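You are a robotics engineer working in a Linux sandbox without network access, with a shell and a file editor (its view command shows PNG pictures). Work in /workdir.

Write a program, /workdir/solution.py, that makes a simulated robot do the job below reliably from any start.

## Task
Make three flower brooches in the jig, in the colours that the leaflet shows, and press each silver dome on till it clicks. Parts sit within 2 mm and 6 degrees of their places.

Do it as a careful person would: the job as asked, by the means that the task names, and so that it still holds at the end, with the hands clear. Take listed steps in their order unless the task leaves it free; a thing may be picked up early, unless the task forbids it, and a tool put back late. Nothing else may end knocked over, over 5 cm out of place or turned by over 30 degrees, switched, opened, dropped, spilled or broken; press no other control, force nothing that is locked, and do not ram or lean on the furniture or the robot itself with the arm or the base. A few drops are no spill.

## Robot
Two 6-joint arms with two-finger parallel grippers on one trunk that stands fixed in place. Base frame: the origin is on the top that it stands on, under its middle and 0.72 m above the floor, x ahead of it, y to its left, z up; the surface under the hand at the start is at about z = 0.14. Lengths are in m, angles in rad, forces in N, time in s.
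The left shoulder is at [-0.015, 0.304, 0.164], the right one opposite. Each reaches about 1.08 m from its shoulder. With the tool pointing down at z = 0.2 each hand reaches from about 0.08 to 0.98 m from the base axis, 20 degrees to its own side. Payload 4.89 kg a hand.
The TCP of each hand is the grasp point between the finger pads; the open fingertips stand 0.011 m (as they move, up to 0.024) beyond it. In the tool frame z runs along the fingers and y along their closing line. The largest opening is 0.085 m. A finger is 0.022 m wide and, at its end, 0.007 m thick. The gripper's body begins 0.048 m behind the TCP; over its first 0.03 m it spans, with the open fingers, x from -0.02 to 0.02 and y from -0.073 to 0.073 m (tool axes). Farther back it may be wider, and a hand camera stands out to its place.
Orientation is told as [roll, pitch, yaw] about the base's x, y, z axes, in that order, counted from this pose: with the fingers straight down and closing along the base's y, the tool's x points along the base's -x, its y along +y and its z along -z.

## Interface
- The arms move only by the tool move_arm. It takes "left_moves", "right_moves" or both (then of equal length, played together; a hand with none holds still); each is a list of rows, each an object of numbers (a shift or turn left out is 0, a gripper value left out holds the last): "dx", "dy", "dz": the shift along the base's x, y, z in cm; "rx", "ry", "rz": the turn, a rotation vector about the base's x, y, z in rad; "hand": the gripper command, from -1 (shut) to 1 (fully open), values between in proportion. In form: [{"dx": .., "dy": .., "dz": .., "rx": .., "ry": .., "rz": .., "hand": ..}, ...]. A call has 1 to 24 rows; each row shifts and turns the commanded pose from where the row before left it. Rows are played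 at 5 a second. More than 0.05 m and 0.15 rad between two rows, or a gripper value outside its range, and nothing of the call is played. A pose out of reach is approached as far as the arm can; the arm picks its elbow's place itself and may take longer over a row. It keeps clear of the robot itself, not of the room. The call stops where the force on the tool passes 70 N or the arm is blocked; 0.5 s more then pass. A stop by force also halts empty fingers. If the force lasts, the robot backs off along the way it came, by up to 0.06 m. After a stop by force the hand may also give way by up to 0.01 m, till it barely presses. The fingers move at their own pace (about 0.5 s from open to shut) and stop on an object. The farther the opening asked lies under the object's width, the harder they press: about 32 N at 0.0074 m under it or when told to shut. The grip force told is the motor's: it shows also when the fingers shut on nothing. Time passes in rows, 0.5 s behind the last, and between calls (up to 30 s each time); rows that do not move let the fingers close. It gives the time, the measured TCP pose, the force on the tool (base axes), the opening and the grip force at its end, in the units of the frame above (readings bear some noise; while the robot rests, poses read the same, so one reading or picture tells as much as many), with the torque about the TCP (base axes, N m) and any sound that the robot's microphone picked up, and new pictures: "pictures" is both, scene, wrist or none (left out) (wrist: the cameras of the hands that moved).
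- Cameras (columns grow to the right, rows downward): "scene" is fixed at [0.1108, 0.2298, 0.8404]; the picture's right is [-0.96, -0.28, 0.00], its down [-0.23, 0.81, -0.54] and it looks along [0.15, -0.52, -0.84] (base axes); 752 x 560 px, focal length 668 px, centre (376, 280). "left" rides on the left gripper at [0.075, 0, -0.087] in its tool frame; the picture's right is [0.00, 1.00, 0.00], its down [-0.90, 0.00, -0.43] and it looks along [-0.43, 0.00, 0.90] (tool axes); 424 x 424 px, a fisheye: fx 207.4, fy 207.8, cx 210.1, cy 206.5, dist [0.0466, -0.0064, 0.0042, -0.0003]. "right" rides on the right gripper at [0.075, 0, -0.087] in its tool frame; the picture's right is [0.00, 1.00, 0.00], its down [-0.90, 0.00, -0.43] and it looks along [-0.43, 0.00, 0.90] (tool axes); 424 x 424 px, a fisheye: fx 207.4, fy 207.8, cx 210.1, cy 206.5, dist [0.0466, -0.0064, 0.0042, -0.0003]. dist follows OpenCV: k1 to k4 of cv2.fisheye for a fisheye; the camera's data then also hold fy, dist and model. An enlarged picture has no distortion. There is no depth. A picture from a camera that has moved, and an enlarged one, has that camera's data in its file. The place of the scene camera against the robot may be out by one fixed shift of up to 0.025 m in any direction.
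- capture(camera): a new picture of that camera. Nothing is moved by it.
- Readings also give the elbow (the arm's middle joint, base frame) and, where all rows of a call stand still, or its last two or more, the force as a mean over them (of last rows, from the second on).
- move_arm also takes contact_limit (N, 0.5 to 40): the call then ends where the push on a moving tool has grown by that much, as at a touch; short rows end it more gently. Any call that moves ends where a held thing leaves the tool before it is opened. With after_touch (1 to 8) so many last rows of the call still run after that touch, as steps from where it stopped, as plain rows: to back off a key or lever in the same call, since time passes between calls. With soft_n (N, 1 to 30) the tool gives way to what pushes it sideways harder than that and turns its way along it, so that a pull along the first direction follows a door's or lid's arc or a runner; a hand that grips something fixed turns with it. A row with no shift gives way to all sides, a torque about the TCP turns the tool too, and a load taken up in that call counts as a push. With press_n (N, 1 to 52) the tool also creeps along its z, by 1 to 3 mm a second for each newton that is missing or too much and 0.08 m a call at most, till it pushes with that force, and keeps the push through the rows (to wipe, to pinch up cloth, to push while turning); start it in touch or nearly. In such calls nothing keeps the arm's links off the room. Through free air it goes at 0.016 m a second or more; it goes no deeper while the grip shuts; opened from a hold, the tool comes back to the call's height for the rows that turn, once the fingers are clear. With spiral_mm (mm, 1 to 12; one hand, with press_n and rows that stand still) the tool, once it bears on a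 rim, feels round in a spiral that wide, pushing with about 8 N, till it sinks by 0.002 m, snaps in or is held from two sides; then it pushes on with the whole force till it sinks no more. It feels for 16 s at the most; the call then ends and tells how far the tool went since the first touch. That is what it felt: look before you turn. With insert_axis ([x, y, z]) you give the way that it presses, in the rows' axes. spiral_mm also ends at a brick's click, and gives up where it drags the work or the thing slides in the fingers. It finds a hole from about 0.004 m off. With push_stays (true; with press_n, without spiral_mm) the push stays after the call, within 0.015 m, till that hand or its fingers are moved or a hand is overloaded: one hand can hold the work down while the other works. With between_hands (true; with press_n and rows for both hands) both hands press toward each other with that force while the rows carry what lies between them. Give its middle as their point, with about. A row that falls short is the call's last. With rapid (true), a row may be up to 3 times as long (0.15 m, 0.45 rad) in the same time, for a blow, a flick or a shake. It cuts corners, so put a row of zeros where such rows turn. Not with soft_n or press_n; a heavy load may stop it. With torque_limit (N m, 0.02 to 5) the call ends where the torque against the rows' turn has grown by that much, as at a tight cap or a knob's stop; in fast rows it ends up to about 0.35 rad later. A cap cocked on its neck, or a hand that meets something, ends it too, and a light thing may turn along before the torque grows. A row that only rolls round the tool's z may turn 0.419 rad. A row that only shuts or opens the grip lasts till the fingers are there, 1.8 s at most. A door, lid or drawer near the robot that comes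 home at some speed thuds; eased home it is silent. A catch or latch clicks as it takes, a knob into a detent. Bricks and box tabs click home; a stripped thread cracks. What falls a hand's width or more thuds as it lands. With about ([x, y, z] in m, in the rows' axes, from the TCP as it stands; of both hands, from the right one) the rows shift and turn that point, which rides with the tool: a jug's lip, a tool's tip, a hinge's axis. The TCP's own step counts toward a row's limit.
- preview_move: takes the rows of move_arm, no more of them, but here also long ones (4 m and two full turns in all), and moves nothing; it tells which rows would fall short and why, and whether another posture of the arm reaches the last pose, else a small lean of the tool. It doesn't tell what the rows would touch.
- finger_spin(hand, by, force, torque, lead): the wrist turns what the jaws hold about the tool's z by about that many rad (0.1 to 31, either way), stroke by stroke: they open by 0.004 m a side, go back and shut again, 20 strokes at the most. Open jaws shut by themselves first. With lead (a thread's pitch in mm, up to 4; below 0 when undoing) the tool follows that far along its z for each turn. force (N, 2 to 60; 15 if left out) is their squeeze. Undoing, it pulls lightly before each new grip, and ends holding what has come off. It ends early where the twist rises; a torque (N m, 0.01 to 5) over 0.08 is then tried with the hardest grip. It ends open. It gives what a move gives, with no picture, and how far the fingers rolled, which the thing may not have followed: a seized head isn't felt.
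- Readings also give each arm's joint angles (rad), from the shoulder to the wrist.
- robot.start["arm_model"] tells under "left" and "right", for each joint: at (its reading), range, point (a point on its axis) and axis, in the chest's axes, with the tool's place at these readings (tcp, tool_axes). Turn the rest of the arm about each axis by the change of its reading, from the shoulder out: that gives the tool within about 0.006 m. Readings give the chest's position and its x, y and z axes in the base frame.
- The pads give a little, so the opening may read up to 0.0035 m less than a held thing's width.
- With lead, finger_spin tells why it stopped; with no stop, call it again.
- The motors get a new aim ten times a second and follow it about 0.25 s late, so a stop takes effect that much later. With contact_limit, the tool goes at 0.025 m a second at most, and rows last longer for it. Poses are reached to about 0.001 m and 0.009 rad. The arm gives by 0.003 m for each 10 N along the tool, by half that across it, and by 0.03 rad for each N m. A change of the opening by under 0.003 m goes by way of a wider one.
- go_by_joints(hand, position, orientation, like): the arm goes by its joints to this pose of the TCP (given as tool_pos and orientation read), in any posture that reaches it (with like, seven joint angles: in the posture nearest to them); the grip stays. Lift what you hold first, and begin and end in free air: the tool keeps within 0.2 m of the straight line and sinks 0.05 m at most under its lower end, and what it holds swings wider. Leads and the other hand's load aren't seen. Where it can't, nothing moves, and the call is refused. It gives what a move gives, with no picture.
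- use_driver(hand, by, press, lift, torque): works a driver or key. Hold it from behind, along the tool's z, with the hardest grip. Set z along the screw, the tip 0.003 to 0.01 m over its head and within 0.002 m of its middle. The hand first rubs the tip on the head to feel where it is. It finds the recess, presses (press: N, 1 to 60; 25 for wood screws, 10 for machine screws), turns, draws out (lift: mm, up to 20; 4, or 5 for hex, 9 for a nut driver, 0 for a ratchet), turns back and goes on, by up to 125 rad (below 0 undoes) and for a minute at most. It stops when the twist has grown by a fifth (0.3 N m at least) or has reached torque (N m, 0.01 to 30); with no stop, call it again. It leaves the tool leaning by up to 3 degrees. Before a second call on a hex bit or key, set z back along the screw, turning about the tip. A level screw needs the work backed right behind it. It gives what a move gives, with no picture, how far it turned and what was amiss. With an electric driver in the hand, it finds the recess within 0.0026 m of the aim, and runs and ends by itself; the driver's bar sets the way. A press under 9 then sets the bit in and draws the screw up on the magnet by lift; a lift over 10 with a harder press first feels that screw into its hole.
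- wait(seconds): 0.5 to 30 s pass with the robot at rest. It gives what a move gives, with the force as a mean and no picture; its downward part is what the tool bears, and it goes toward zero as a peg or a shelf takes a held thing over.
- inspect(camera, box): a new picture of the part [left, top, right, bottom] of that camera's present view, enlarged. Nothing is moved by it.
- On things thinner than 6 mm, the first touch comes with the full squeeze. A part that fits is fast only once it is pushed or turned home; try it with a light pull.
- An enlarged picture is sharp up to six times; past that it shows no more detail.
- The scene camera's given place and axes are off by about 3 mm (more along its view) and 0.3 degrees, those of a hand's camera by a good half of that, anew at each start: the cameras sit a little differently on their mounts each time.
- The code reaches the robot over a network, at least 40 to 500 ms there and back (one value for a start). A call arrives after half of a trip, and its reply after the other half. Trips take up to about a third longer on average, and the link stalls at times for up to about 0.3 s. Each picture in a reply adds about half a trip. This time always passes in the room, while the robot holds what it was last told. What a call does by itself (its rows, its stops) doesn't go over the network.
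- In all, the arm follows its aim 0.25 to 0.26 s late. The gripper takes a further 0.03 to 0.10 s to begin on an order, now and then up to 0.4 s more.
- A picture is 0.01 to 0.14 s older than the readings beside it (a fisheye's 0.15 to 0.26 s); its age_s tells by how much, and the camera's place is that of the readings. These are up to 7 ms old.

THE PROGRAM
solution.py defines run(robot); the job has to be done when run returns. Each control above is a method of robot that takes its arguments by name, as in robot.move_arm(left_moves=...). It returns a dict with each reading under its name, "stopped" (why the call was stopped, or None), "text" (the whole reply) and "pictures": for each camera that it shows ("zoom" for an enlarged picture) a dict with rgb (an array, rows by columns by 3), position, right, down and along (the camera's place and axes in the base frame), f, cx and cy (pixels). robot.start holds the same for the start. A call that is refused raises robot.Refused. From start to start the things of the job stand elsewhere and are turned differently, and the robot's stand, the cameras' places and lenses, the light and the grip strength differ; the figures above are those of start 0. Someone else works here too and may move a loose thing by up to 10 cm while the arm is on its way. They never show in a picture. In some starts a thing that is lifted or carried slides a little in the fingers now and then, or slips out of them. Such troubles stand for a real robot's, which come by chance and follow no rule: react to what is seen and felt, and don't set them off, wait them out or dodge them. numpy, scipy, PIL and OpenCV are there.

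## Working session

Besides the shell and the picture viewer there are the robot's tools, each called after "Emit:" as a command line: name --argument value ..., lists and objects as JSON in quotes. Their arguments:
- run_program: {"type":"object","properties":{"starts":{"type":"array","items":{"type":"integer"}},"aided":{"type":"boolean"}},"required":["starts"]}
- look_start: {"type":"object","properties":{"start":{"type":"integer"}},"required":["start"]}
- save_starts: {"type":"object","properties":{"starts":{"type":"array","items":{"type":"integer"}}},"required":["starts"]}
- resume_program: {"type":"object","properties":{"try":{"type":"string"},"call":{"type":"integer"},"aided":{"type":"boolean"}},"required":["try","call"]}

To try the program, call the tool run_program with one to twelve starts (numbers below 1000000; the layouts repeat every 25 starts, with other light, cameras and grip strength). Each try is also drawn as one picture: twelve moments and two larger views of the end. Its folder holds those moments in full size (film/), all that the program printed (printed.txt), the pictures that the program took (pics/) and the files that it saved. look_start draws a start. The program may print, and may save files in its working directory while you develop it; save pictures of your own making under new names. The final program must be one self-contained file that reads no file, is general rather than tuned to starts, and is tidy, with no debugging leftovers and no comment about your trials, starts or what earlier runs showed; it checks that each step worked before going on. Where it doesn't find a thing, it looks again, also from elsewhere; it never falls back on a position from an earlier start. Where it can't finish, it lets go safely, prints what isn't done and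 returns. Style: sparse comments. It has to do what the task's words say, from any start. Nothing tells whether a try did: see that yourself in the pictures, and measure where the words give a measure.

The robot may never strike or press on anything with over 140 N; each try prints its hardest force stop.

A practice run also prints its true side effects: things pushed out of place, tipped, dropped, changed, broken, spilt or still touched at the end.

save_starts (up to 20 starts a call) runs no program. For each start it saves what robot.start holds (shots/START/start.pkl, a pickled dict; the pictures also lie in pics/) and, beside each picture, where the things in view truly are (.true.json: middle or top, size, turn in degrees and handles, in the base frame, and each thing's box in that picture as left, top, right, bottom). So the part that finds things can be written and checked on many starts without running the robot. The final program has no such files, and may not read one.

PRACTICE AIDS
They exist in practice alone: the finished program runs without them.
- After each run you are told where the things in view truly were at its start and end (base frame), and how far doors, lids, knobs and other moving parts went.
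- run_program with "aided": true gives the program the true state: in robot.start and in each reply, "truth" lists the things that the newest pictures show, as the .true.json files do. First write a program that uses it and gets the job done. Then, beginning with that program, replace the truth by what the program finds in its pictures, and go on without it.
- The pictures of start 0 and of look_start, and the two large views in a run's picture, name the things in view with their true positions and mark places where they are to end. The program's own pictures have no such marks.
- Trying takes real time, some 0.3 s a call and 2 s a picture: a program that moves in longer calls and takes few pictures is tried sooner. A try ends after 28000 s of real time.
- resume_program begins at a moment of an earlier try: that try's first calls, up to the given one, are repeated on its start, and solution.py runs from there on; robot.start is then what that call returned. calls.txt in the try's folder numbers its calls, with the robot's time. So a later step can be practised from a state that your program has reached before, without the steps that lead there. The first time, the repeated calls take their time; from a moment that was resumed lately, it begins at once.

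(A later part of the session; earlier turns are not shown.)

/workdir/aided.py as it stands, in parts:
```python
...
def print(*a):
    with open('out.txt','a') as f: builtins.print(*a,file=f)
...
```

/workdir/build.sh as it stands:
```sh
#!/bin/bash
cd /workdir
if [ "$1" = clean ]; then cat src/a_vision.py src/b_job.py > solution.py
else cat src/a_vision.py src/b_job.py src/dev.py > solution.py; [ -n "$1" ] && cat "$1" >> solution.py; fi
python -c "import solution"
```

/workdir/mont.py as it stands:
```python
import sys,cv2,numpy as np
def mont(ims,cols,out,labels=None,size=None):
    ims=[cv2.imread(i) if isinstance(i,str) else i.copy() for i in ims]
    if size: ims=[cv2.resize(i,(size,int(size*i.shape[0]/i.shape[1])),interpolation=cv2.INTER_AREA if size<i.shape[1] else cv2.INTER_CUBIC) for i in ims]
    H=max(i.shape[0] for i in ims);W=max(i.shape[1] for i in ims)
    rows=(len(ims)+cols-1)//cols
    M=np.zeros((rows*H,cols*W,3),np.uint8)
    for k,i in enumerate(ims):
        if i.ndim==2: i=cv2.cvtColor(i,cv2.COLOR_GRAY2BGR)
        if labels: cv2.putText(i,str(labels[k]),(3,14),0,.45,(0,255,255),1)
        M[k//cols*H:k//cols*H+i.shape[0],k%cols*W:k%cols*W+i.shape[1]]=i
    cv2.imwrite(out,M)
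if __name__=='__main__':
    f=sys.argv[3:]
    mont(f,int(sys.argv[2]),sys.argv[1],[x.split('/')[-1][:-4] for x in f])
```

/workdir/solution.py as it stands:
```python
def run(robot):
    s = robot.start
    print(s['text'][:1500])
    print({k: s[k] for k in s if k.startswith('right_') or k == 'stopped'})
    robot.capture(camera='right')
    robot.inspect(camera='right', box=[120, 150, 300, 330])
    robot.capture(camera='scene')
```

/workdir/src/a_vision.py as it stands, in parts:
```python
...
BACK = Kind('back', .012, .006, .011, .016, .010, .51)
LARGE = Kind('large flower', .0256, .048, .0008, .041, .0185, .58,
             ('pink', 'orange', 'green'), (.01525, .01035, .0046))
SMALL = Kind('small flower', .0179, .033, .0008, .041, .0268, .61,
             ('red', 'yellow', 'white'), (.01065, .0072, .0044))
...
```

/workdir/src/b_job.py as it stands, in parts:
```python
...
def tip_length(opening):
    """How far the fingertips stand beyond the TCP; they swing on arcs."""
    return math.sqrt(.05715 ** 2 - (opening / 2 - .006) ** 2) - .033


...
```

Emit:
resume_program --try "027_start940" --call 315

```text
start 940: the program ran to its end; ended at 418 s after 3 calls; force stops 1, the hardest at 70 N; side effects: none; picture: runs/029_start940/film.png
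truly, at the start (base frame, m): brooch back middle [0.191, -0.27, 0.016], turned 140.0 degrees; large flower button middle [0.445, -0.054, 0.004], turned -49.0 degrees; small flower button middle [0.438, -0.473, 0.004], turned 83.0 degrees; brooch back middle [0.41, -0.316, 0.016], turned 83.0 degrees; large flower button middle [0.46, -0.247, 0.004], turned 43.0 degrees; small flower button middle [0.381, -0.513, 0.004], turned -78.0 degrees; brooch back middle [0.186, -0.174, 0.016], turned 94.0 degrees; large flower button middle [0.262, -0.095, 0.004], turned -108.0 degrees; small flower button middle [0.293, -0.442, 0.004], turned -126.0 degrees; centre dome middle [0.261, -0.213, 0.006], turned -147.0 degrees; centre dome middle [0.324, 0.029, 0.006], turned -34.0 degrees; centre dome middle [0.434, -0.369, 0.006], turned 8.0 degrees; thumb nut middle [0.41, 0.1, 0.008], turned -180.0 degrees; press spindle middle [0.425, 0.195, 0.044], turned -180.0 degrees; brooch leaflet middle [0.616, -0.257, 0.133], turned -91.0 degrees; thumb nut middle [0.335, 0.1, 0.008], turned -180.0 degrees
truly, at the end (base frame, m): brooch back middle [0.334, -0.179, 0.026], turned 91.0 degrees; large flower button middle [0.334, -0.18, 0.023], turned -90.0 degrees; small flower button middle [0.438, -0.472, 0.004], turned 83.0 degrees; brooch back middle [0.333, -0.331, 0.026], turned 57.0 degrees; large flower button middle [0.335, -0.254, 0.023], turned 54.0 degrees; small flower button middle [0.335, -0.256, 0.031], turned -18.0 degrees; brooch back middle [0.335, -0.256, 0.026], turned 32.0 degrees; large flower button middle [0.332, -0.331, 0.023], turned -161.0 degrees; small flower button middle [0.332, -0.331, 0.031], turned -162.0 degrees; centre dome middle [0.261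, -0.213, 0.006], turned -147.0 degrees; centre dome middle [0.324, 0.029, 0.006], turned -34.0 degrees; centre dome middle [0.434, -0.369, 0.006], turned 8.0 degrees; brooch jig middle [0.327, -0.255, 0.008], turned -90.0 degrees; brooch leaflet middle [0.616, -0.257, 0.133], turned -91.0 degrees; press bridge middle [0.42, 0.525, 0.01], turned -90.0 degrees; ram plate middle [0.335, 0.525, 0.006], turned -90.0 degrees
t: 417.1
left_tool_pos: [0.4021, 0.4525, 0.3206]
left_orientation: [0.0, 0.0, 0.0]
left_ft_force: [-0.4, -0.5, 0.2]
left_mean force: [-0.03, 0.37, 0.44]
left_ft_torque: [0.01, -0.03, 0.0]
left_grip_width: 0.0854
left_finger_force: 0.0
left_joint angles: [-0.496, -0.426, 0.0, 1.967, 1.541, 1.571, -0.496]
left_elbow: [-0.0885, 0.3308, 0.55]
right_tool_pos: [0.4375, -0.4736, 0.0235]
right_orientation: [0.0, 0.0, 0.508]
right_ft_force: [0.2, -0.2, 0.6]
right_mean force: [-1.01, 0.5, 2.96]
right_ft_torque: [0.0, 0.0, 0.01]
right_grip_width: 0.0332
right_finger_force: 4.6
right_joint angles: [-0.501, 0.08, 0.0, 2.456, 2.536, 1.571, -1.009]
right_elbow: [0.0906, -0.4297, 0.5866]
right joints allow a turn about the tool's z of: [4.014, -1.92]
chest position: [0.0001, 0.0001, 0.1639]
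chest axes: [[1.0, 0.0, 0.0], [0.0, 1.0, 0.0], [0.0, 0.0, 1.0]]
stops so far: 1, the hardest at 70 N
stopped in row 1 (right hand): the force on the tool passed its limit at 70 N (the readings are from after the stop); the commanded pose is now the measured one
{'stopped': 'stopped in row 1 (right hand): the force on the tool passed its limit at 70 N (the readings are from after the stop); the commanded pose is now the measured one', 'right_tool_pos': [0.4375, -0.4736, 0.0235], 'right_orientation': [0.0, 0.0, 0.508], 'right_ft_force': [0.2, -0.2, 0.6], 'right_mean force': [-1.01, 0.5, 2.96], 'right_ft_torque': [0.0, 0.0, 0.01], 'right_grip_width': 0.0332, 'right_finger_force': 4.6, 'right_joint angles': [-0.501, 0.08, 0.0, 2.456, 2.536, 1.571, -1.009], 'right_elbow': [0.0906, -0.4297, 0.5866]}
```

```bash
cd /workdir && ./build.sh clean && cat > t26.py <<'E'
import re,glob,math,numpy as np
from solution import tip_length
rows=[]
for f in sorted(glob.glob('runs/0[12]*/moves.txt')):
    if f[5:8] in('024','025'): continue
    L=open(f).read().split('\n')
    for l in L:
        p=l.split()
        if len(p)>3 and p[1]=='grip' and p[2]=='seize':
            m=re.findall(r'\[([^\]]*)\]',l)
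            pos,ori,F=[[float(x) for x in k.split(',')] for k in m[:3]]
            w=float(l.split(']')[3].split()[0])
            if abs(ori[1])<.05 and pos[2]<32 and w>.012:
                rows.append((f[5:-10],w,pos[2]-1000*tip_length(w),F[2],l.split(']')[3][8:60]))
for name,lo,hi in (('dome',.012,.02),('small',.03,.035),('large',.045,.05)):
    R=[r for r in rows if lo<r[1]<hi]
    c=np.array([r[2] for r in R]);F=np.array([r[3] for r in R])
    print(name,len(R),'clear pct',np.percentile(c,[0,2,10,50,90,100]).round(2),'Fz',np.percentile(F,[0,10,50,90,100]))
    for r in sorted(R,key=lambda r:r[2])[:8]: print('   ',r[0],r[1],round(r[2],2),r[3],r[4])
E
python t26.py; grep -h "fit track" runs/02[238]*/out.txt | awk '{print $6, $(NF-2), $(NF-0)}' | head -0; python - <<'E'
import re,glob,numpy as np
d={}
for f in sorted(glob.glob('/workdir/runs/0[12]*/out.txt')):
    if f.split('/')[3][:3] in('024','025'): continue
    for l in open(f):
        if 'fit track' in l:
            k=l.split()[5]; m=re.findall(r'\[([^\]]*)\]',l); s=float(re.search(r' s([-\d.]+) ',l)[1])
            if s>.42: d.setdefault(k,[]).append(float(m[1].split(',')[2])-1)
for k in d: print(k,len(d[k]),np.percentile(d[k],[0,2,5,10,50,90,100]).round(1))
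E
```

```text
dome 85 clear pct [1.1  1.18 1.35 1.81 2.32 2.5 ] Fz [-1.4  -0.6   0.    0.46  0.9 ]
    023_start516 0.017 1.1 0.0 
    023_start731 0.0171 1.11 -0.5 
    023_start208 0.0172 1.21 -0.1 
    023_start105 0.0175 1.22 0.1 
    015_start11 0.017 1.3 -0.1 
    016_start10 0.0171 1.31 0.5 
    015_start17 0.0172 1.31 0.0 
    016_start22 0.0173 1.31 -0.4 
small 88 clear pct [0.14 0.21 0.34 0.83 1.34 2.49] Fz [-1.  -0.4  0.2  0.8  3.8]
    016_start10 0.0332 0.14 0.8 
    016_start19 0.0333 0.15 -0.3 
    023_start413 0.0331 0.23 0.6 
    023_start105 0.0332 0.24 0.2 
    023_start311 0.0332 0.24 0.8 
    015_start16 0.0333 0.25 0.5 
    015_start12 0.0334 0.26 0.1 
    023_start624 0.0334 0.26 -0.1 
large 88 clear pct [0.01 0.15 0.32 0.76 1.15 1.46] Fz [-1.1 -0.4  0.3  0.9  3.8]
    023_start731 0.0477 0.01 -0.4 
    015_start12 0.0478 0.13 -0.1 
    023_start516 0.0474 0.16 0.6 
    016_start15 0.0475 0.18 0.3 
    023_start624 0.0478 0.23 0.5 
    016_start22 0.0474 0.26 0.0 
    022_start28 0.0475 0.28 0.1 
    016_start19 0.0482 0.29 0.4 
large 123 [-5.  -2.8 -2.2 -1.9 -0.1  0.9  2. ]
small 112 [-2.8 -2.2 -1.7 -1.2  0.1  0.9  2.3]
dome 74 [-1.6 -1.6 -1.4 -1.1  0.   1.1  1.6]
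back 1 [-1.5 -1.5 -1.5 -1.5 -1.5 -1.5 -1.5]
```

```bash
cd /workdir && cat > solution.py <<'E'
import numpy as np
def run(robot):
    r = robot.start
    def mv(**k):
        nonlocal r
        lim = {'contact_limit': k.pop('lim')} if 'lim' in k else {}
        n = k.pop('n', 1)
        r = robot.move_arm(right_moves=[k] * n, **lim)
        return r
    home = np.array(r['right_tool_pos'])
    def to(z):
        for _ in range(4):
            d = 100 * (np.array([home[0], home[1], z]) - r['right_tool_pos'])
            if abs(d[2]) < .025: break
            mv(dx=d[0], dy=d[1], dz=d[2], lim=6)
    for z in (.0250, .0246, .0243, .0243, .0240, .0240, .0238, .0238, .0236):
        to(z)
        z0 = r['right_tool_pos'][2]
        mv(hand=.024 / .0425 - 1)
        print('z', z0, r['right_tool_pos'][2], r['right_grip_width'], r['right_ft_force'], r.get('right_mean force'), (r['stopped'] or '')[:80])
        mv(hand=.049 / .0425 - 1)
    mv(dz=1.5, n=2)
    mv(dx=-2, dy=1, n=2)
    mv(hand=.033 / .0425 - 1)
    mv(dz=-.5, n=4, lim=3)
    for k in range(3):
        mv(dz=-.05, n=24, lim=1.5)
        print('touch', r['right_tool_pos'], r['right_grip_width'], r['right_ft_force'], (r['stopped'] or '')[:160])
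        mv(dz=.2)
    mv(dz=2, n=4)
E
```

```text
(no output)
```

Emit:
resume_program --try "027_start940" --call 314

```text
start 940: the program ran to its end; ended at 469 s after 44 calls; force stops 0; side effects: none; picture: runs/030_start940/film.png
truly, at the start (base frame, m): brooch back middle [0.191, -0.27, 0.016], turned 140.0 degrees; large flower button middle [0.445, -0.054, 0.004], turned -49.0 degrees; small flower button middle [0.438, -0.473, 0.004], turned 83.0 degrees; brooch back middle [0.41, -0.316, 0.016], turned 83.0 degrees; large flower button middle [0.46, -0.247, 0.004], turned 43.0 degrees; small flower button middle [0.381, -0.513, 0.004], turned -78.0 degrees; brooch back middle [0.186, -0.174, 0.016], turned 94.0 degrees; large flower button middle [0.262, -0.095, 0.004], turned -108.0 degrees; small flower button middle [0.293, -0.442, 0.004], turned -126.0 degrees; centre dome middle [0.261, -0.213, 0.006], turned -147.0 degrees; centre dome middle [0.324, 0.029, 0.006], turned -34.0 degrees; centre dome middle [0.434, -0.369, 0.006], turned 8.0 degrees; thumb nut middle [0.41, 0.1, 0.008], turned -180.0 degrees; press spindle middle [0.425, 0.195, 0.044], turned -180.0 degrees; brooch leaflet middle [0.616, -0.257, 0.133], turned -91.0 degrees; thumb nut middle [0.335, 0.1, 0.008], turned -180.0 degrees
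truly, at the end (base frame, m): brooch back middle [0.334, -0.179, 0.026], turned 91.0 degrees; large flower button middle [0.334, -0.18, 0.023], turned -90.0 degrees; small flower button middle [0.439, -0.472, 0.004], turned 83.0 degrees; brooch back middle [0.333, -0.331, 0.026], turned 57.0 degrees; large flower button middle [0.335, -0.254, 0.023], turned 54.0 degrees; small flower button middle [0.335, -0.256, 0.031], turned -18.0 degrees; brooch back middle [0.335, -0.256, 0.026], turned 32.0 degrees; large flower button middle [0.332, -0.331, 0.023], turned -161.0 degrees; small flower button middle [0.332, -0.331, 0.031], turned -162.0 degrees; centre dome middle [0.261, -0.213, 0.006], turned -147.0 degrees; centre dome middle [0.324, 0.029, 0.006], turned -34.0 degrees; centre dome middle [0.434, -0.369, 0.006], turned 8.0 degrees; brooch jig middle [0.327, -0.255, 0.008], turned -90.0 degrees; brooch leaflet middle [0.616, -0.257, 0.133], turned -91.0 degrees; press bridge middle [0.42, 0.525, 0.01], turned -90.0 degrees; ram plate middle [0.335, 0.525, 0.006], turned -90.0 degrees
z 0.0249 0.0248 0.0329 [-0.2, 1.0, 0.7] [0.03, 0.45, 0.29] 
z 0.0248 0.0249 0.0332 [-0.3, 0.4, 0.5] [0.1, -0.09, 0.6] 
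z 0.0245 0.0245 0.0334 [-1.2, 0.6, 0.1] [-0.18, -0.13, -0.04] 
z 0.0245 0.0247 0.0333 [-0.8, -0.5, 0.5] [-0.11, 0.02, 0.51] 
z 0.0246 0.0244 0.0331 [-0.4, 0.6, 0.6] [-0.01, 0.09, -0.13] 
z 0.0238 0.0238 0.0333 [-0.3, 0.0, 0.2] [-0.09, -0.14, 0.23] 
z 0.0238 0.0239 0.0332 [1.2, -0.7, 0.7] [0.15, 0.26, 0.57] 
z 0.0239 0.024 0.0333 [-0.1, -0.2, 0.7] [0.02, 0.13, 0.24] 
z 0.0233 0.0236 0.0332 [-0.2, -0.4, 0.4] [-0.24, 0.24, 0.9] 
touch [0.3991, -0.4525, 0.0232] 0.0329 [0.7, 0.0, 1.3] stopped in row 20 (right hand): the force on the tool changed by as much as was asked; the commanded pose now lies on the row's line, as far along as the tool g
touch [0.3986, -0.4541, 0.0233] 0.0329 [1.1, 0.6, 0.1] stopped in row 7 (right hand): the force on the tool changed by as much as was asked; the commanded pose now lies on the row's line, as far along as the tool go
touch [0.399, -0.4535, 0.0233] 0.0329 [-0.6, -0.3, -0.5] stopped in row 4 (right hand): the force on the tool changed by as much as was asked; the commanded pose now lies on the row's line, as far along as the tool go
```

```bash
cd /workdir && sed -i "s/LARGE = Kind('large flower', .0256, .048, .0008,/LARGE = Kind('large flower', .0256, .048, .0014,/; s/SMALL = Kind('small flower', .0179, .033, .0008,/SMALL = Kind('small flower', .0179, .033, .0014,/" src/a_vision.py && ./build.sh clean && diff solution.py old/solution_clean_026_027.py; md5sum solution.py
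```

```text
33c33
< LARGE = Kind('large flower', .0256, .048, .0014, .041, .0185, .58,
---
> LARGE = Kind('large flower', .0256, .048, .0008, .041, .0185, .58,
35c35
< SMALL = Kind('small flower', .0179, .033, .0014, .041, .0268, .61,
---
> SMALL = Kind('small flower', .0179, .033, .0008, .041, .0268, .61,
5b29e27f84168ace0579f955c02d1865  solution.py
```

Emit:
run_program --starts '[2015,2102,2203,2305,2406,2508,2611,2713,2816,2918,3019,3120]'

```text
start 2015: the program ran to its end; ended at 599 s after 459 calls; force stops 0; side effects: none; picture: runs/031_start2015/film.png
truly, at the start (base frame, m): brooch back middle [0.191, -0.27, 0.016], turned 140.0 degrees; large flower button middle [0.445, -0.054, 0.004], turned -49.0 degrees; small flower button middle [0.438, -0.473, 0.004], turned 83.0 degrees; brooch back middle [0.41, -0.316, 0.016], turned 83.0 degrees; large flower button middle [0.46, -0.247, 0.004], turned 43.0 degrees; small flower button middle [0.381, -0.513, 0.004], turned -78.0 degrees; brooch back middle [0.186, -0.174, 0.016], turned 94.0 degrees; large flower button middle [0.262, -0.095, 0.004], turned -108.0 degrees; small flower button middle [0.293, -0.442, 0.004], turned -126.0 degrees; centre dome middle [0.261, -0.213, 0.006], turned -147.0 degrees; centre dome middle [0.324, 0.029, 0.006], turned -34.0 degrees; centre dome middle [0.434, -0.369, 0.006], turned 8.0 degrees; thumb nut middle [0.41, 0.1, 0.008], turned -180.0 degrees; thumb nut middle [0.335, 0.1, 0.008], turned -180.0 degrees; press spindle middle [0.425, 0.195, 0.044], turned -180.0 degrees; die ring middle [0.255, 0.105, 0.011], turned -90.0 degrees
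truly, at the end (base frame, m): brooch back middle [0.334, -0.18, 0.026], turned 84.0 degrees; large flower button middle [0.335, -0.182, 0.023], turned -92.0 degrees; small flower button middle [0.334, -0.18, 0.031], turned 124.0 degrees; brooch back middle [0.333, -0.33, 0.026], turned 61.0 degrees; large flower button middle [0.335, -0.254, 0.023], turned 54.0 degrees; small flower button middle [0.335, -0.254, 0.031], turned 54.0 degrees; brooch back middle [0.335, -0.255, 0.026], turned 31.0 degrees; large flower button middle [0.332, -0.331, 0.023], turned -162.0 degrees; small flower button middle [0.333, -0.331, 0.031], turned -93.0 degrees; centre dome middle [0.335, -0.255, 0.041], turned 177.0 degrees; centre dome middle [0.334, -0.18, 0.041], turned -97.0 degrees; centre dome middle [0.333, -0.33, 0.041], turned 0.0 degrees; brooch jig middle [0.327, -0.255, 0.008], turned -90.0 degrees; brooch leaflet middle [0.616, -0.257, 0.133], turned -91.0 degrees; press bridge middle [0.42, 0.525, 0.01], turned -90.0 degrees; ram plate middle [0.335, 0.525, 0.006], turned -90.0 degrees

start 2102: the program ran to its end; ended at 677 s after 556 calls; force stops 0; side effects: none; picture: runs/031_start2102/film.png
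truly, at the start (base frame, m): brooch back middle [0.312, -0.144, 0.016], turned -31.0 degrees; large flower button middle [0.416, -0.221, 0.004], turned 19.0 degrees; small flower button middle [0.17, -0.387, 0.004], turned 4.0 degrees; brooch back middle [0.166, -0.136, 0.016], turned 177.0 degrees; large flower button middle [0.445, -0.107, 0.004], turned -178.0 degrees; small flower button middle [0.327, -0.555, 0.004], turned -176.0 degrees; brooch back middle [0.141, -0.184, 0.016], turned -36.0 degrees; large flower button middle [0.139, -0.311, 0.004], turned 70.0 degrees; small flower button middle [0.209, -0.577, 0.004], turned -176.0 degrees; centre dome middle [0.423, -0.353, 0.006], turned -156.0 degrees; centre dome middle [0.476, -0.19, 0.006], turned -73.0 degrees; centre dome middle [0.217, -0.49, 0.006], turned -13.0 degrees; brooch leaflet middle [0.611, -0.32, 0.133], turned -92.0 degrees; thumb nut middle [0.41, 0.0, 0.008], turned 180.0 degrees; press spindle middle [0.425, 0.095, 0.044], turned 180.0 degrees; spindle block middle [0.425, 0.095, 0.02], turned -90.0 degrees
truly, at the end (base frame, m): brooch back middle [0.333, -0.43, 0.026], turned -80.0 degrees; large flower button middle [0.335, -0.28, 0.023], turned -20.0 degrees; small flower button middle [0.334, -0.28, 0.031], turned -19.0 degrees; large flower button middle [0.333, -0.356, 0.023], turned -164.0 degrees; small flower button middle [0.334, -0.356, 0.031], turned -163.0 degrees; large flower button middle [0.334, -0.429, 0.023], turned 53.0 degrees; small flower button middle [0.332, -0.431, 0.031], turned -163.0 degrees; centre dome middle [0.333, -0.43, 0.041], turned -168.0 degrees; centre dome middle [0.334, -0.279, 0.041], turned -94.0 degrees; centre dome middle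 [0.334, -0.356, 0.041], turned 9.0 degrees; brooch jig middle [0.327, -0.355, 0.008], turned -90.0 degrees; brooch leaflet middle [0.611, -0.32, 0.133], turned -92.0 degrees; press bridge middle [0.42, 0.425, 0.01], turned -90.0 degrees; ram plate middle [0.335, 0.425, 0.006], turned -90.0 degrees; thumb nut middle [0.335, 0.0, 0.008], turned 180.0 degrees; thumb nut middle [0.41, 0.0, 0.008], turned 180.0 degrees
truly, parts that move: top chest drawer slides from 0 (shut) to 313 (open) mm: 0 at the start, 0 to 0 on the way, 0 at the end

start 2203: the program ran to its end; ended at 676 s after 444 calls; force stops 0; side effects: none; picture: runs/031_start2203/film.png
truly, at the start (base frame, m): brooch back middle [0.381, -0.185, 0.016], turned -38.0 degrees; large flower button middle [0.299, -0.071, 0.004], turned -19.0 degrees; small flower button middle [0.203, -0.427, 0.004], turned 68.0 degrees; brooch back middle [0.206, -0.042, 0.016], turned -100.0 degrees; large flower button middle [0.228, -0.248, 0.004], turned 92.0 degrees; small flower button middle [0.401, -0.437, 0.004], turned -147.0 degrees; brooch back middle [0.235, -0.351, 0.016], turned 51.0 degrees; large flower button middle [0.18, -0.165, 0.004], turned 110.0 degrees; small flower button middle [0.274, -0.504, 0.004], turned -77.0 degrees; centre dome middle [0.412, -0.287, 0.006], turned -36.0 degrees; centre dome middle [0.402, -0.091, 0.006], turned -35.0 degrees; centre dome middle [0.267, -0.419, 0.006], turned 67.0 degrees; press spindle middle [0.425, 0.095, 0.044], turned -180.0 degrees; thumb nut middle [0.41, 0.0, 0.008], turned -180.0 degrees; thumb nut middle [0.335, 0.0, 0.008], turned -180.0 degrees; upper die middle [0.33, 0.075, 0.017], turned -90.0 degrees
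truly, at the end (base frame, m): brooch back middle [0.333, -0.431, 0.026], turned -78.0 degrees; large flower button middle [0.334, -0.282, 0.023], turned -88.0 degrees; small flower button middle [0.334, -0.28, 0.031], turned 56.0 degrees; brooch back middle [0.333, -0.28, 0.026], turned -180.0 degrees; large flower button middle [0.334, -0.353, 0.023], turned 55.0 degrees; small flower button middle [0.333, -0.355, 0.031], turned -161.0 degrees; brooch back middle [0.334, -0.354, 0.026], turned 27.0 degrees; large flower button middle [0.334, -0.43, 0.023], turned 52.0 degrees; small flower button middle [0.333, -0.432, 0.031], turned -92.0 degrees; centre dome middle [0.334, -0.354, 0.041], turned -58.0 degrees; centre dome middle [0.333, -0.28, 0.041], turned -75.0 degrees; centre dome middle [0.333, -0.431, 0.041], turned 62.0 degrees; brooch jig middle [0.327, -0.355, 0.008], turned -90.0 degrees; brooch leaflet middle [0.612, -0.33, 0.133], turned -85.0 degrees; press bridge middle [0.42, 0.425, 0.01], turned -90.0 degrees; ram plate middle [0.335, 0.425, 0.006], turned -90.0 degrees

start 2305: the program ran to its end; ended at 1381 s after 689 calls; force stops 0; side effects: none; picture: runs/031_start2305/film.png
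truly, at the start (base frame, m): brooch back middle [0.184, -0.01, 0.016], turned 72.0 degrees; large flower button middle [0.357, -0.021, 0.004], turned 80.0 degrees; small flower button middle [0.403, -0.473, 0.004], turned -94.0 degrees; brooch back middle [0.308, -0.089, 0.016], turned 18.0 degrees; large flower button middle [0.448, -0.35, 0.004], turned 145.0 degrees; small flower button middle [0.238, -0.356, 0.004], turned 53.0 degrees; brooch back middle [0.238, -0.202, 0.016], turned 42.0 degrees; large flower button middle [0.225, -0.13, 0.004], turned -107.0 degrees; small flower button middle [0.278, -0.428, 0.004], turned 63.0 degrees; centre dome middle [0.451, -0.058, 0.006], turned -94.0 degrees; centre dome middle [0.207, -0.256, 0.006], turned -80.0 degrees; centre dome middle [0.446, -0.215, 0.006], turned 123.0 degrees; press spindle middle [0.425, 0.195, 0.044], turned -180.0 degrees; brooch leaflet middle [0.614, -0.181, 0.133], turned -89.0 degrees; thumb nut middle [0.41, 0.1, 0.008], turned -180.0 degrees; spindle block middle [0.425, 0.195, 0.02], turned -90.0 degrees
truly, at the end (base frame, m): brooch back middle [0.335, -0.18, 0.026], turned 80.0 degrees; large flower button middle [0.336, -0.18, 0.023], turned 51.0 degrees; small flower button middle [0.335, -0.181, 0.031], turned -93.0 degrees; brooch back middle [0.335, -0.254, 0.026], turned -34.0 degrees; large flower button middle [0.334, -0.253, 0.023], turned 124.0 degrees; small flower button middle [0.335, -0.254, 0.031], turned 52.0 degrees; brooch back middle [0.334, -0.33, 0.026], turned -12.0 degrees; large flower button middle [0.333, -0.33, 0.023], turned -163.0 degrees; small flower button middle [0.334, -0.329, 0.031], turned 54.0 degrees; centre dome middle [0.335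, -0.18, 0.041], turned 41.0 degrees; centre dome middle [0.335, -0.254, 0.041], turned -132.0 degrees; centre dome middle [0.334, -0.33, 0.041], turned 106.0 degrees; brooch jig middle [0.327, -0.255, 0.008], turned -90.0 degrees; brooch leaflet middle [0.614, -0.181, 0.133], turned -89.0 degrees; press bridge middle [0.42, 0.525, 0.01], turned -90.0 degrees; ram plate middle [0.335, 0.525, 0.006], turned -90.0 degrees

start 2406: the program ran to its end; ended at 667 s after 596 calls; force stops 0; side effects: none; picture: runs/031_start2406/film.png
truly, at the start (base frame, m): brooch back middle [0.303, -0.083, 0.016], turned 60.0 degrees; large flower button middle [0.432, -0.207, 0.004], turned 81.0 degrees; small flower button middle [0.309, -0.416, 0.004], turned -60.0 degrees; brooch back middle [0.215, -0.453, 0.016], turned 176.0 degrees; large flower button middle [0.438, -0.103, 0.004], turned -122.0 degrees; small flower button middle [0.465, -0.425, 0.004], turned 94.0 degrees; brooch back middle [0.054, -0.162, 0.016], turned 133.0 degrees; large flower button middle [0.315, -0.018, 0.004], turned 83.0 degrees; small flower button middle [0.249, -0.336, 0.004], turned 159.0 degrees; centre dome middle [0.207, -0.095, 0.006], turned 172.0 degrees; centre dome middle [0.361, -0.405, 0.006], turned -112.0 degrees; centre dome middle [0.449, -0.289, 0.006], turned -89.0 degrees; top chest drawer middle [0.473, -0.87, 0.014], slid to 0.0 (shut 0.0, open 0.313); brooch leaflet middle [0.621, -0.295, 0.133], turned -90.0 degrees; hand vacuum middle [0.63, -0.869, 0.216], turned -86.0 degrees; thumb nut middle [0.41, 0.1, 0.008], turned -180.0 degrees
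truly, at the end (base frame, m): brooch back middle [0.335, -0.255, 0.026], turned 11.0 degrees; large flower button middle [0.335, -0.179, 0.023], turned 54.0 degrees; small flower button middle [0.335, -0.18, 0.031], turned -18.0 degrees; brooch back middle [0.335, -0.331, 0.026], turned -167.0 degrees; large flower button middle [0.334, -0.256, 0.023], turned -162.0 degrees; small flower button middle [0.335, -0.255, 0.031], turned 125.0 degrees; large flower button middle [0.335, -0.33, 0.023], turned 56.0 degrees; small flower button middle [0.334, -0.33, 0.031], turned 128.0 degrees; centre dome middle [0.334, -0.18, 0.041], turned 107.0 degrees; centre dome middle [0.335, -0.331, 0.041], turned -111.0 degrees; centre dome middle [0.335, -0.255, 0.041], turned -108.0 degrees; brooch jig middle [0.328, -0.255, 0.008], turned -90.0 degrees; brooch leaflet middle [0.621, -0.295, 0.133], turned -90.0 degrees; press bridge middle [0.42, 0.525, 0.01], turned -90.0 degrees; ram plate middle [0.335, 0.525, 0.006], turned -90.0 degrees; die spring middle [0.25, 0.475, 0.026], turned -90.0 degrees
truly, parts that move: top chest drawer slides from 0 (shut) to 313 (open) mm: 0 at the start, 0 to 0 on the way, 0 at the end

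start 2508: the program ran to its end; ended at 824 s after 575 calls; force stops 0; side effects: none; picture: runs/031_start2508/film.png
truly, at the start (base frame, m): brooch back middle [0.246, -0.361, 0.016], turned -57.0 degrees; large flower button middle [0.567, -0.018, 0.004], turned 29.0 degrees; small flower button middle [0.3, -0.401, 0.004], turned 0.0 degrees; brooch back middle [0.363, -0.42, 0.016], turned 136.0 degrees; large flower button middle [0.423, -0.133, 0.004], turned -42.0 degrees; small flower button middle [0.219, -0.28, 0.004], turned -176.0 degrees; brooch back middle [0.106, -0.308, 0.016], turned 176.0 degrees; large flower button middle [0.326, -0.012, 0.004], turned -175.0 degrees; small flower button middle [0.213, -0.204, 0.004], turned -159.0 degrees; centre dome middle [0.421, -0.289, 0.006], turned -143.0 degrees; centre dome middle [0.427, -0.21, 0.006], turned -36.0 degrees; centre dome middle [0.104, -0.169, 0.006], turned -7.0 degrees; thumb nut middle [0.41, 0.1, 0.008], turned -180.0 degrees; press spindle middle [0.425, 0.195, 0.044], turned -180.0 degrees; thumb nut middle [0.335, 0.1, 0.008], turned -180.0 degrees; top chest drawer middle [0.473, -0.87, 0.014], slid to 0.0 (shut 0.0, open 0.313)
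truly, at the end (base frame, m): brooch back middle [0.335, -0.255, 0.026], turned -79.0 degrees; large flower button middle [0.335, -0.179, 0.023], turned 56.0 degrees; small flower button middle [0.335, -0.18, 0.031], turned -20.0 degrees; brooch back middle [0.333, -0.33, 0.026], turned 146.0 degrees; large flower button middle [0.335, -0.256, 0.023], turned -92.0 degrees; small flower button middle [0.334, -0.254, 0.031], turned 123.0 degrees; large flower button middle [0.333, -0.329, 0.023], turned 127.0 degrees; small flower button middle [0.333, -0.33, 0.031], turned -163.0 degrees; centre dome middle [0.333, -0.33, 0.041], turned -159.0 degrees; centre dome middle [0.335, -0.255, 0.041], turned -67.0 degrees; centre dome middle [0.334, -0.179, 0.041], turned -89.0 degrees; brooch jig middle [0.327, -0.255, 0.008], turned -90.0 degrees; brooch leaflet middle [0.616, -0.3, 0.133], turned -92.0 degrees; press bridge middle [0.42, 0.525, 0.01], turned -90.0 degrees; ram plate middle [0.335, 0.525, 0.006], turned -90.0 degrees; die spring middle [0.25, 0.475, 0.026], turned -90.0 degrees
truly, parts that move: top chest drawer slides from 0 (shut) to 313 (open) mm: 0 at the start, 0 to 0 on the way, 0 at the end

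start 2611: the program ran to its end; ended at 703 s after 441 calls; force stops 0; side effects: none; picture: runs/031_start2611/film.png
truly, at the start (base frame, m): brooch back middle [0.24, -0.282, 0.016], turned -119.0 degrees; large flower button middle [0.46, -0.113, 0.004], turned -164.0 degrees; small flower button middle [0.413, -0.308, 0.004], turned -83.0 degrees; brooch back middle [0.382, -0.169, 0.016], turned -144.0 degrees; large flower button middle [0.26, -0.169, 0.004], turned -169.0 degrees; small flower button middle [0.25, -0.546, 0.004], turned -151.0 degrees; brooch back middle [0.218, -0.437, 0.016], turned 93.0 degrees; large flower button middle [0.058, -0.253, 0.004], turned 54.0 degrees; small flower button middle [0.447, -0.387, 0.004], turned -99.0 degrees; centre dome middle [0.332, -0.154, 0.006], turned 50.0 degrees; centre dome middle [0.185, -0.508, 0.006], turned -108.0 degrees; centre dome middle [0.348, -0.597, 0.006], turned -21.0 degrees; press spindle middle [0.425, 0.095, 0.044], turned 180.0 degrees; thumb nut middle [0.41, 0.0, 0.008], turned 180.0 degrees; spindle block middle [0.425, 0.095, 0.02], turned -90.0 degrees; thumb nut middle [0.335, 0.0, 0.008], turned 180.0 degrees
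truly, at the end (base frame, m): brooch back middle [0.334, -0.281, 0.026], turned -159.0 degrees; large flower button middle [0.333, -0.279, 0.023], turned 127.0 degrees; small flower button middle [0.335, -0.281, 0.031], turned -89.0 degrees; brooch back middle [0.333, -0.355, 0.026], turned 177.0 degrees; large flower button middle [0.332, -0.353, 0.023], turned 126.0 degrees; small flower button middle [0.333, -0.355, 0.031], turned -90.0 degrees; brooch back middle [0.333, -0.43, 0.026], turned 98.0 degrees; large flower button middle [0.334, -0.431, 0.023], turned -19.0 degrees; small flower button middle [0.333, -0.431, 0.031], turned -91.0 degrees; centre dome middle [0.333, -0.355, 0.041], turned 6.0 degrees; centre dome middle [0.334, -0.281, 0.041], turned -74.0 degrees; centre dome middle [0.333, -0.43, 0.041], turned 30.0 degrees; brooch jig middle [0.327, -0.355, 0.008], turned -90.0 degrees; brooch leaflet middle [0.628, -0.35, 0.133], turned -90.0 degrees; press bridge middle [0.42, 0.425, 0.01], turned -90.0 degrees; ram plate middle [0.335, 0.425, 0.006], turned -90.0 degrees

start 2713: the program ran to its end; ended at 1331 s after 731 calls; force stops 0; side effects: none; picture: runs/031_start2713/film.png
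truly, at the start (base frame, m): brooch back middle [0.251, -0.322, 0.016], turned -79.0 degrees; large flower button middle [0.431, -0.191, 0.004], turned -4.0 degrees; small flower button middle [0.118, -0.214, 0.004], turned 64.0 degrees; brooch back middle [0.082, -0.314, 0.016], turned 162.0 degrees; large flower button middle [0.184, 0.028, 0.004], turned -110.0 degrees; small flower button middle [0.316, -0.49, 0.004], turned 85.0 degrees; brooch back middle [0.371, -0.412, 0.016], turned 17.0 degrees; large flower button middle [0.284, -0.026, 0.004], turned 136.0 degrees; small flower button middle [0.179, -0.51, 0.004], turned -127.0 degrees; centre dome middle [0.239, -0.229, 0.006], turned 60.0 degrees; centre dome middle [0.17, -0.231, 0.006], turned -76.0 degrees; centre dome middle [0.485, -0.036, 0.006], turned -2.0 degrees; brooch leaflet middle [0.62, -0.248, 0.133], turned -92.0 degrees; thumb nut middle [0.41, 0.1, 0.008], turned -180.0 degrees; press spindle middle [0.425, 0.195, 0.044], turned -180.0 degrees; hand vacuum middle [0.63, -0.869, 0.216], turned -86.0 degrees
truly, at the end (base frame, m): brooch back middle [0.333, -0.255, 0.026], turned -106.0 degrees; large flower button middle [0.335, -0.181, 0.023], turned -19.0 degrees; small flower button middle [0.334, -0.18, 0.031], turned 53.0 degrees; brooch back middle [0.333, -0.18, 0.026], turned 125.0 degrees; large flower button middle [0.332, -0.256, 0.023], turned -162.0 degrees; small flower button middle [0.333, -0.255, 0.031], turned 125.0 degrees; brooch back middle [0.333, -0.329, 0.026], turned 13.0 degrees; large flower button middle [0.333, -0.329, 0.023], turned 125.0 degrees; small flower button middle [0.334, -0.33, 0.031], turned -91.0 degrees; centre dome middle [0.333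, -0.255, 0.041], turned 74.0 degrees; centre dome middle [0.333, -0.329, 0.041], turned -140.0 degrees; centre dome middle [0.333, -0.18, 0.041], turned -25.0 degrees; brooch jig middle [0.327, -0.255, 0.008], turned -90.0 degrees; brooch leaflet middle [0.62, -0.248, 0.133], turned -92.0 degrees; press bridge middle [0.42, 0.525, 0.01], turned -90.0 degrees; ram plate middle [0.335, 0.525, 0.006], turned -90.0 degrees

start 2816: the program ran to its end; ended at 535 s after 445 calls; force stops 0; side effects: none; picture: runs/031_start2816/film.png
truly, at the start (base frame, m): brooch back middle [0.172, -0.146, 0.016], turned -96.0 degrees; large flower button middle [0.346, -0.079, 0.004], turned -158.0 degrees; small flower button middle [0.246, -0.493, 0.004], turned -169.0 degrees; brooch back middle [0.484, -0.313, 0.016], turned 113.0 degrees; large flower button middle [0.46, -0.037, 0.004], turned -180.0 degrees; small flower button middle [0.161, -0.479, 0.004], turned 139.0 degrees; brooch back middle [0.338, -0.402, 0.016], turned -142.0 degrees; large flower button middle [0.234, -0.129, 0.004], turned 65.0 degrees; small flower button middle [0.198, -0.301, 0.004], turned 34.0 degrees; centre dome middle [0.391, -0.355, 0.006], turned -48.0 degrees; centre dome middle [0.422, -0.146, 0.006], turned -115.0 degrees; centre dome middle [0.18, -0.351, 0.006], turned -116.0 degrees; top chest drawer middle [0.473, -0.87, 0.014], slid to 0.0 (shut 0.0, open 0.313); press spindle middle [0.425, 0.195, 0.044], turned 180.0 degrees; thumb nut middle [0.41, 0.1, 0.008], turned 180.0 degrees; thumb nut middle [0.335, 0.1, 0.008], turned 180.0 degrees
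truly, at the end (base frame, m): brooch back middle [0.334, -0.181, 0.026], turned -167.0 degrees; large flower button middle [0.334, -0.181, 0.023], turned -163.0 degrees; small flower button middle [0.334, -0.181, 0.031], turned -163.0 degrees; brooch back middle [0.333, -0.256, 0.026], turned 107.0 degrees; large flower button middle [0.333, -0.256, 0.023], turned -162.0 degrees; small flower button middle [0.333, -0.256, 0.031], turned -162.0 degrees; brooch back middle [0.334, -0.33, 0.026], turned -146.0 degrees; large flower button middle [0.336, -0.33, 0.023], turned -19.0 degrees; small flower button middle [0.336, -0.33, 0.031], turned -19.0 degrees; centre dome middle [0.334, -0.33, 0.041], turned -60.0 degrees; centre dome middle [0.333, -0.256, 0.041], turned -152.0 degrees; centre dome middle [0.334, -0.181, 0.041], turned -161.0 degrees; brooch jig middle [0.327, -0.255, 0.008], turned -90.0 degrees; brooch leaflet middle [0.619, -0.255, 0.133], turned -90.0 degrees; press bridge middle [0.42, 0.525, 0.01], turned -90.0 degrees; ram plate middle [0.335, 0.525, 0.006], turned -90.0 degrees
truly, parts that move: top chest drawer slides from 0 (shut) to 313 (open) mm: 0 at the start, 0 to 0 on the way, 0 at the end

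start 2918: the program ran to its end; ended at 703 s after 520 calls; force stops 0; side effects: none; picture: runs/031_start2918/film.png
truly, at the start (base frame, m): brooch back middle [0.484, -0.244, 0.016], turned -73.0 degrees; large flower button middle [0.242, -0.097, 0.004], turned -168.0 degrees; small flower button middle [0.243, -0.467, 0.004], turned 75.0 degrees; brooch back middle [0.304, -0.002, 0.016], turned -14.0 degrees; large flower button middle [0.483, -0.409, 0.004], turned -25.0 degrees; small flower button middle [0.125, -0.315, 0.004], turned -8.0 degrees; brooch back middle [0.317, -0.42, 0.016], turned 89.0 degrees; large flower button middle [0.381, -0.04, 0.004], turned -8.0 degrees; small flower button middle [0.187, -0.346, 0.004], turned 60.0 degrees; centre dome middle [0.447, -0.061, 0.006], turned -102.0 degrees; centre dome middle [0.165, -0.455, 0.006], turned 90.0 degrees; centre dome middle [0.161, -0.257, 0.006], turned 133.0 degrees; top chest drawer middle [0.473, -0.87, 0.014], slid to 0.0 (shut 0.0, open 0.313); thumb nut middle [0.41, 0.1, 0.008], turned -180.0 degrees; press spindle middle [0.425, 0.195, 0.044], turned -180.0 degrees; thumb nut middle [0.335, 0.1, 0.008], turned -180.0 degrees
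truly, at the end (base frame, m): brooch back middle [0.334, -0.255, 0.026], turned -100.0 degrees; large flower button middle [0.334, -0.18, 0.023], turned 123.0 degrees; small flower button middle [0.335, -0.18, 0.031], turned 52.0 degrees; brooch back middle [0.334, -0.18, 0.026], turned -81.0 degrees; large flower button middle [0.334, -0.256, 0.023], turned -19.0 degrees; small flower button middle [0.333, -0.256, 0.031], turned -91.0 degrees; brooch back middle [0.333, -0.33, 0.026], turned 82.0 degrees; large flower button middle [0.334, -0.33, 0.023], turned -19.0 degrees; small flower button middle [0.334, -0.329, 0.031], turned 53.0 degrees; centre dome middle [0.334, -0.255, 0.041], turned -143.0 degrees; centre dome middle [0.334, -0.18, 0.041], turned 114.0 degrees; centre dome middle [0.333, -0.33, 0.041], turned 74.0 degrees; brooch jig middle [0.327, -0.255, 0.008], turned -90.0 degrees; press bridge middle [0.42, 0.525, 0.01], turned -90.0 degrees; brooch leaflet middle [0.629, -0.331, 0.133], turned -89.0 degrees; ram plate middle [0.335, 0.525, 0.006], turned -90.0 degrees
truly, parts that move: top chest drawer slides from 0 (shut) to 313 (open) mm: 0 at the start, 0 to 0 on the way, 0 at the end

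start 3019: the program ran to its end; ended at 509 s after 417 calls; force stops 0; side effects: none; picture: runs/031_start3019/film.png
truly, at the start (base frame, m): brooch back middle [0.417, -0.248, 0.016], turned 157.0 degrees; large flower button middle [0.236, -0.197, 0.004], turned 121.0 degrees; small flower button middle [0.174, -0.456, 0.004], turned 21.0 degrees; brooch back middle [0.25, -0.409, 0.016], turned -50.0 degrees; large flower button middle [0.38, 0.006, 0.004], turned -136.0 degrees; small flower button middle [0.212, -0.346, 0.004], turned -161.0 degrees; brooch back middle [0.427, -0.313, 0.016], turned 148.0 degrees; large flower button middle [0.21, 0.01, 0.004], turned -169.0 degrees; small flower button middle [0.449, -0.447, 0.004], turned 25.0 degrees; centre dome middle [0.407, -0.202, 0.006], turned -72.0 degrees; centre dome middle [0.22, -0.072, 0.006], turned 120.0 degrees; centre dome middle [0.428, -0.135, 0.006], turned -93.0 degrees; hand vacuum middle [0.63, -0.869, 0.216], turned -86.0 degrees; brooch leaflet middle [0.627, -0.302, 0.133], turned -91.0 degrees; top chest drawer middle [0.473, -0.87, 0.014], slid to 0.0 (shut 0.0, open 0.313); hand vacuum power button middle [0.636, -0.949, 0.292], slid to -0.0 (shut 0.0, open 0.002)
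truly, at the end (base frame, m): brooch back middle [0.334, -0.255, 0.026], turned 130.0 degrees; large flower button middle [0.335, -0.179, 0.023], turned 52.0 degrees; small flower button middle [0.334, -0.179, 0.031], turned 52.0 degrees; brooch back middle [0.334, -0.18, 0.026], turned -57.0 degrees; large flower button middle [0.333, -0.255, 0.023], turned -164.0 degrees; small flower button middle [0.334, -0.255, 0.031], turned 124.0 degrees; brooch back middle [0.334, -0.33, 0.026], turned 124.0 degrees; large flower button middle [0.333, -0.329, 0.023], turned 125.0 degrees; small flower button middle [0.334, -0.329, 0.031], turned 53.0 degrees; centre dome middle [0.334, -0.33, 0.041], turned -106.0 degrees; centre dome middle [0.334, -0.18, 0.041], turned 53.0 degrees; centre dome middle [0.334, -0.255, 0.041], turned -131.0 degrees; brooch jig middle [0.327, -0.255, 0.008], turned -90.0 degrees; brooch leaflet middle [0.627, -0.302, 0.133], turned -91.0 degrees; press bridge middle [0.42, 0.525, 0.01], turned -90.0 degrees; ram plate middle [0.335, 0.525, 0.006], turned -90.0 degrees
truly, parts that move: top chest drawer slides from 0 (shut) to 313 (open) mm: 0 at the start, 0 to 0 on the way, 0 at the end; hand vacuum power button slides from 0 (shut) to 2 (open) mm: -0 at the start, -0 to -0 on the way, -0 at the end

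start 3120: the program ran to its end; ended at 539 s after 445 calls; force stops 0; side effects: none; picture: runs/031_start3120/film.png
truly, at the start (base frame, m): brooch back middle [0.344, -0.404, 0.016], turned 78.0 degrees; large flower button middle [0.236, 0.021, 0.004], turned -42.0 degrees; small flower button middle [0.254, -0.496, 0.004], turned -4.0 degrees; brooch back middle [0.208, -0.191, 0.016], turned 25.0 degrees; large flower button middle [0.313, 0.029, 0.004], turned 94.0 degrees; small flower button middle [0.429, -0.118, 0.004], turned -157.0 degrees; brooch back middle [0.235, -0.438, 0.016], turned 21.0 degrees; large flower button middle [0.417, -0.303, 0.004], turned 119.0 degrees; small flower button middle [0.453, -0.377, 0.004], turned -13.0 degrees; centre dome middle [0.221, -0.245, 0.006], turned 163.0 degrees; centre dome middle [0.177, -0.127, 0.006], turned -23.0 degrees; centre dome middle [0.333, -0.077, 0.006], turned 107.0 degrees; brooch leaflet middle [0.619, -0.255, 0.133], turned -90.0 degrees; thumb nut middle [0.41, 0.1, 0.008], turned -180.0 degrees; hand vacuum middle [0.63, -0.869, 0.216], turned -86.0 degrees; press spindle middle [0.425, 0.195, 0.044], turned -180.0 degrees
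truly, at the end (base frame, m): brooch back middle [0.335, -0.329, 0.026], turned 74.0 degrees; large flower button middle [0.333, -0.181, 0.023], turned -91.0 degrees; small flower button middle [0.334, -0.179, 0.031], turned 53.0 degrees; brooch back middle [0.333, -0.255, 0.026], turned -34.0 degrees; large flower button middle [0.334, -0.254, 0.023], turned 54.0 degrees; small flower button middle [0.333, -0.255, 0.031], turned -164.0 degrees; brooch back middle [0.333, -0.18, 0.026], turned 34.0 degrees; large flower button middle [0.335, -0.329, 0.023], turned 54.0 degrees; small flower button middle [0.335, -0.329, 0.031], turned -17.0 degrees; centre dome middle [0.335, -0.329, 0.041], turned 109.0 degrees; centre dome middle [0.333, -0.18, 0.041], turned -93.0 degrees; centre dome middle [0.333, -0.255, 0.041], turned 55.0 degrees; brooch jig middle [0.327, -0.255, 0.008], turned -90.0 degrees; brooch leaflet middle [0.619, -0.255, 0.133], turned -90.0 degrees; press bridge middle [0.42, 0.525, 0.01], turned -90.0 degrees; press base middle [0.335, 0.325, 0.068], turned -90.0 degrees
```

```bash
cd /workdir && cat runs/031_*/printed.txt | head; cat > ends.py <<'E'
import sys,glob,cv2,numpy as np
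from mont import mont
ims=[];lab=[]
for d in sorted(glob.glob('runs/%s_*'%sys.argv[1]),key=lambda d:int(d.split('start')[1])):
    f=sorted(glob.glob(d+'/pics/*_zoom.png'),key=lambda p:int(p.split('/')[-1].split('_')[0]))[-3:]
    for p in f: ims.append(cv2.resize(cv2.imread(p),(140,140),interpolation=cv2.INTER_AREA)); lab.append(d.split('start')[1])
mont(ims,9,'v/a.png',lab)
E
python ends.py 031
cat > gaps.py <<'E'
import sys,glob
for d in sorted(glob.glob('runs/%s_*'%sys.argv[1]),key=lambda d:int(d.split('start')[1])):
    L=[l.split() for l in open(d+'/calls.txt')]
    t=[float(l[1]) for l in L]
    # a search for a fallen part alternates single moves and looks
    s=''.join(l[3][0] for l in L)
    import re
    print(d.split('start')[1],[(m.start()+1,t[m.start()],len(m[0])//2) for m in re.finditer('(mi){3,}',s) if t[m.start()]>75 and m.end()<len(s)-3])
E
python gaps.py 031; python gaps.py 027; python gaps.py 026
```

```text
2015 []
2102 []
2203 [(61, 77.9, 3)]
2305 [(127, 146.9, 7), (161, 237.0, 13), (481, 737.0, 3), (503, 789.2, 19), (559, 983.4, 3), (581, 1034.1, 23), (644, 1279.6, 7)]
2406 []
2508 []
2611 [(58, 76.3, 3)]
2713 [(377, 460.2, 3), (462, 588.0, 13), (505, 726.7, 13), (547, 866.9, 23), (610, 1095.5, 13)]
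2816 []
2918 [(334, 433.8, 3)]
3019 []
3120 []
737 []
839 []
940 []
1042 []
1146 []
1247 []
125 []
226 [(182, 221.9, 5)]
329 []
432 [(442, 538.6, 3)]
534 []
635 []
```

View /workdir/v/a.png

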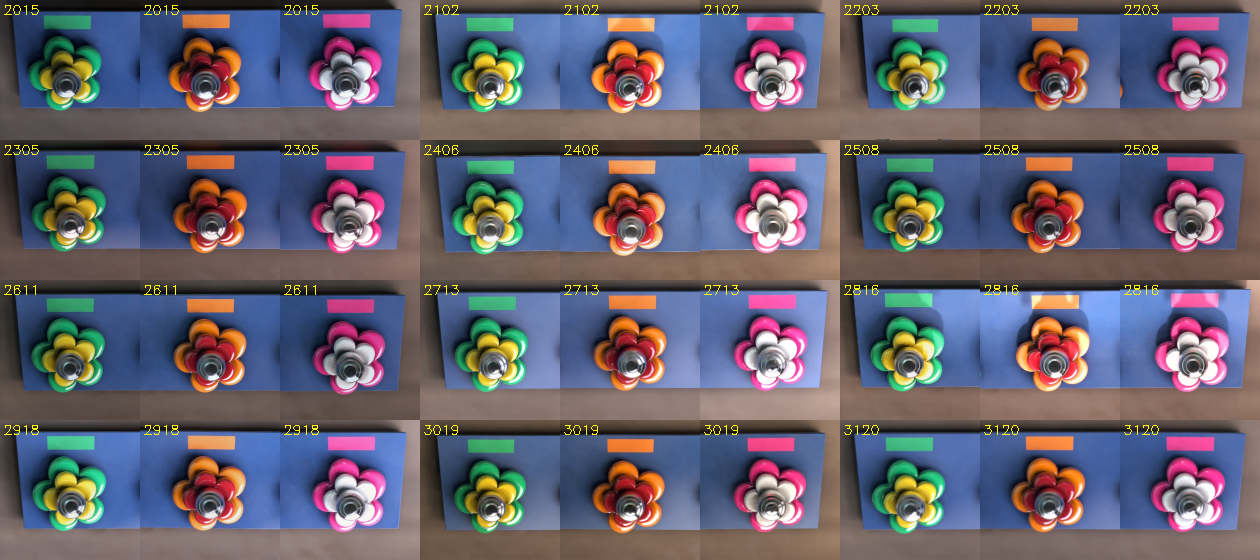

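```bash
cd /workdir && cat > strip.py <<'E'
import sys,glob,cv2,json,numpy as np
from mont import mont
d='runs/'+sys.argv[1]
L=[l.split() for l in open(d+'/calls.txt')]
ins=[l for l in L if l[3]=='inspect']
f=sorted(glob.glob(d+'/pics/*_zoom.png'),key=lambda p:int(p.split('/')[-1].split('_')[0]))
assert len(f)==len(ins),(len(f),len(ins))
ims=[];lab=[]
for p,l in zip(f,ins):
    if any(int(a)<=int(l[0])<=int(b) for a,b in (r.split('-') for r in sys.argv[2].split(','))):
        ims.append(cv2.resize(cv2.imread(p),(int(sys.argv[3]),)*2,interpolation=cv2.INTER_AREA)); lab.append(l[0])
mont(ims,1280//int(sys.argv[3]),'v/a.png',lab); print(len(ims))
E
python strip.py 031_start2305 112-135,142-168,180-200,470-510,538-590,622-660 128
```

```text
51
```

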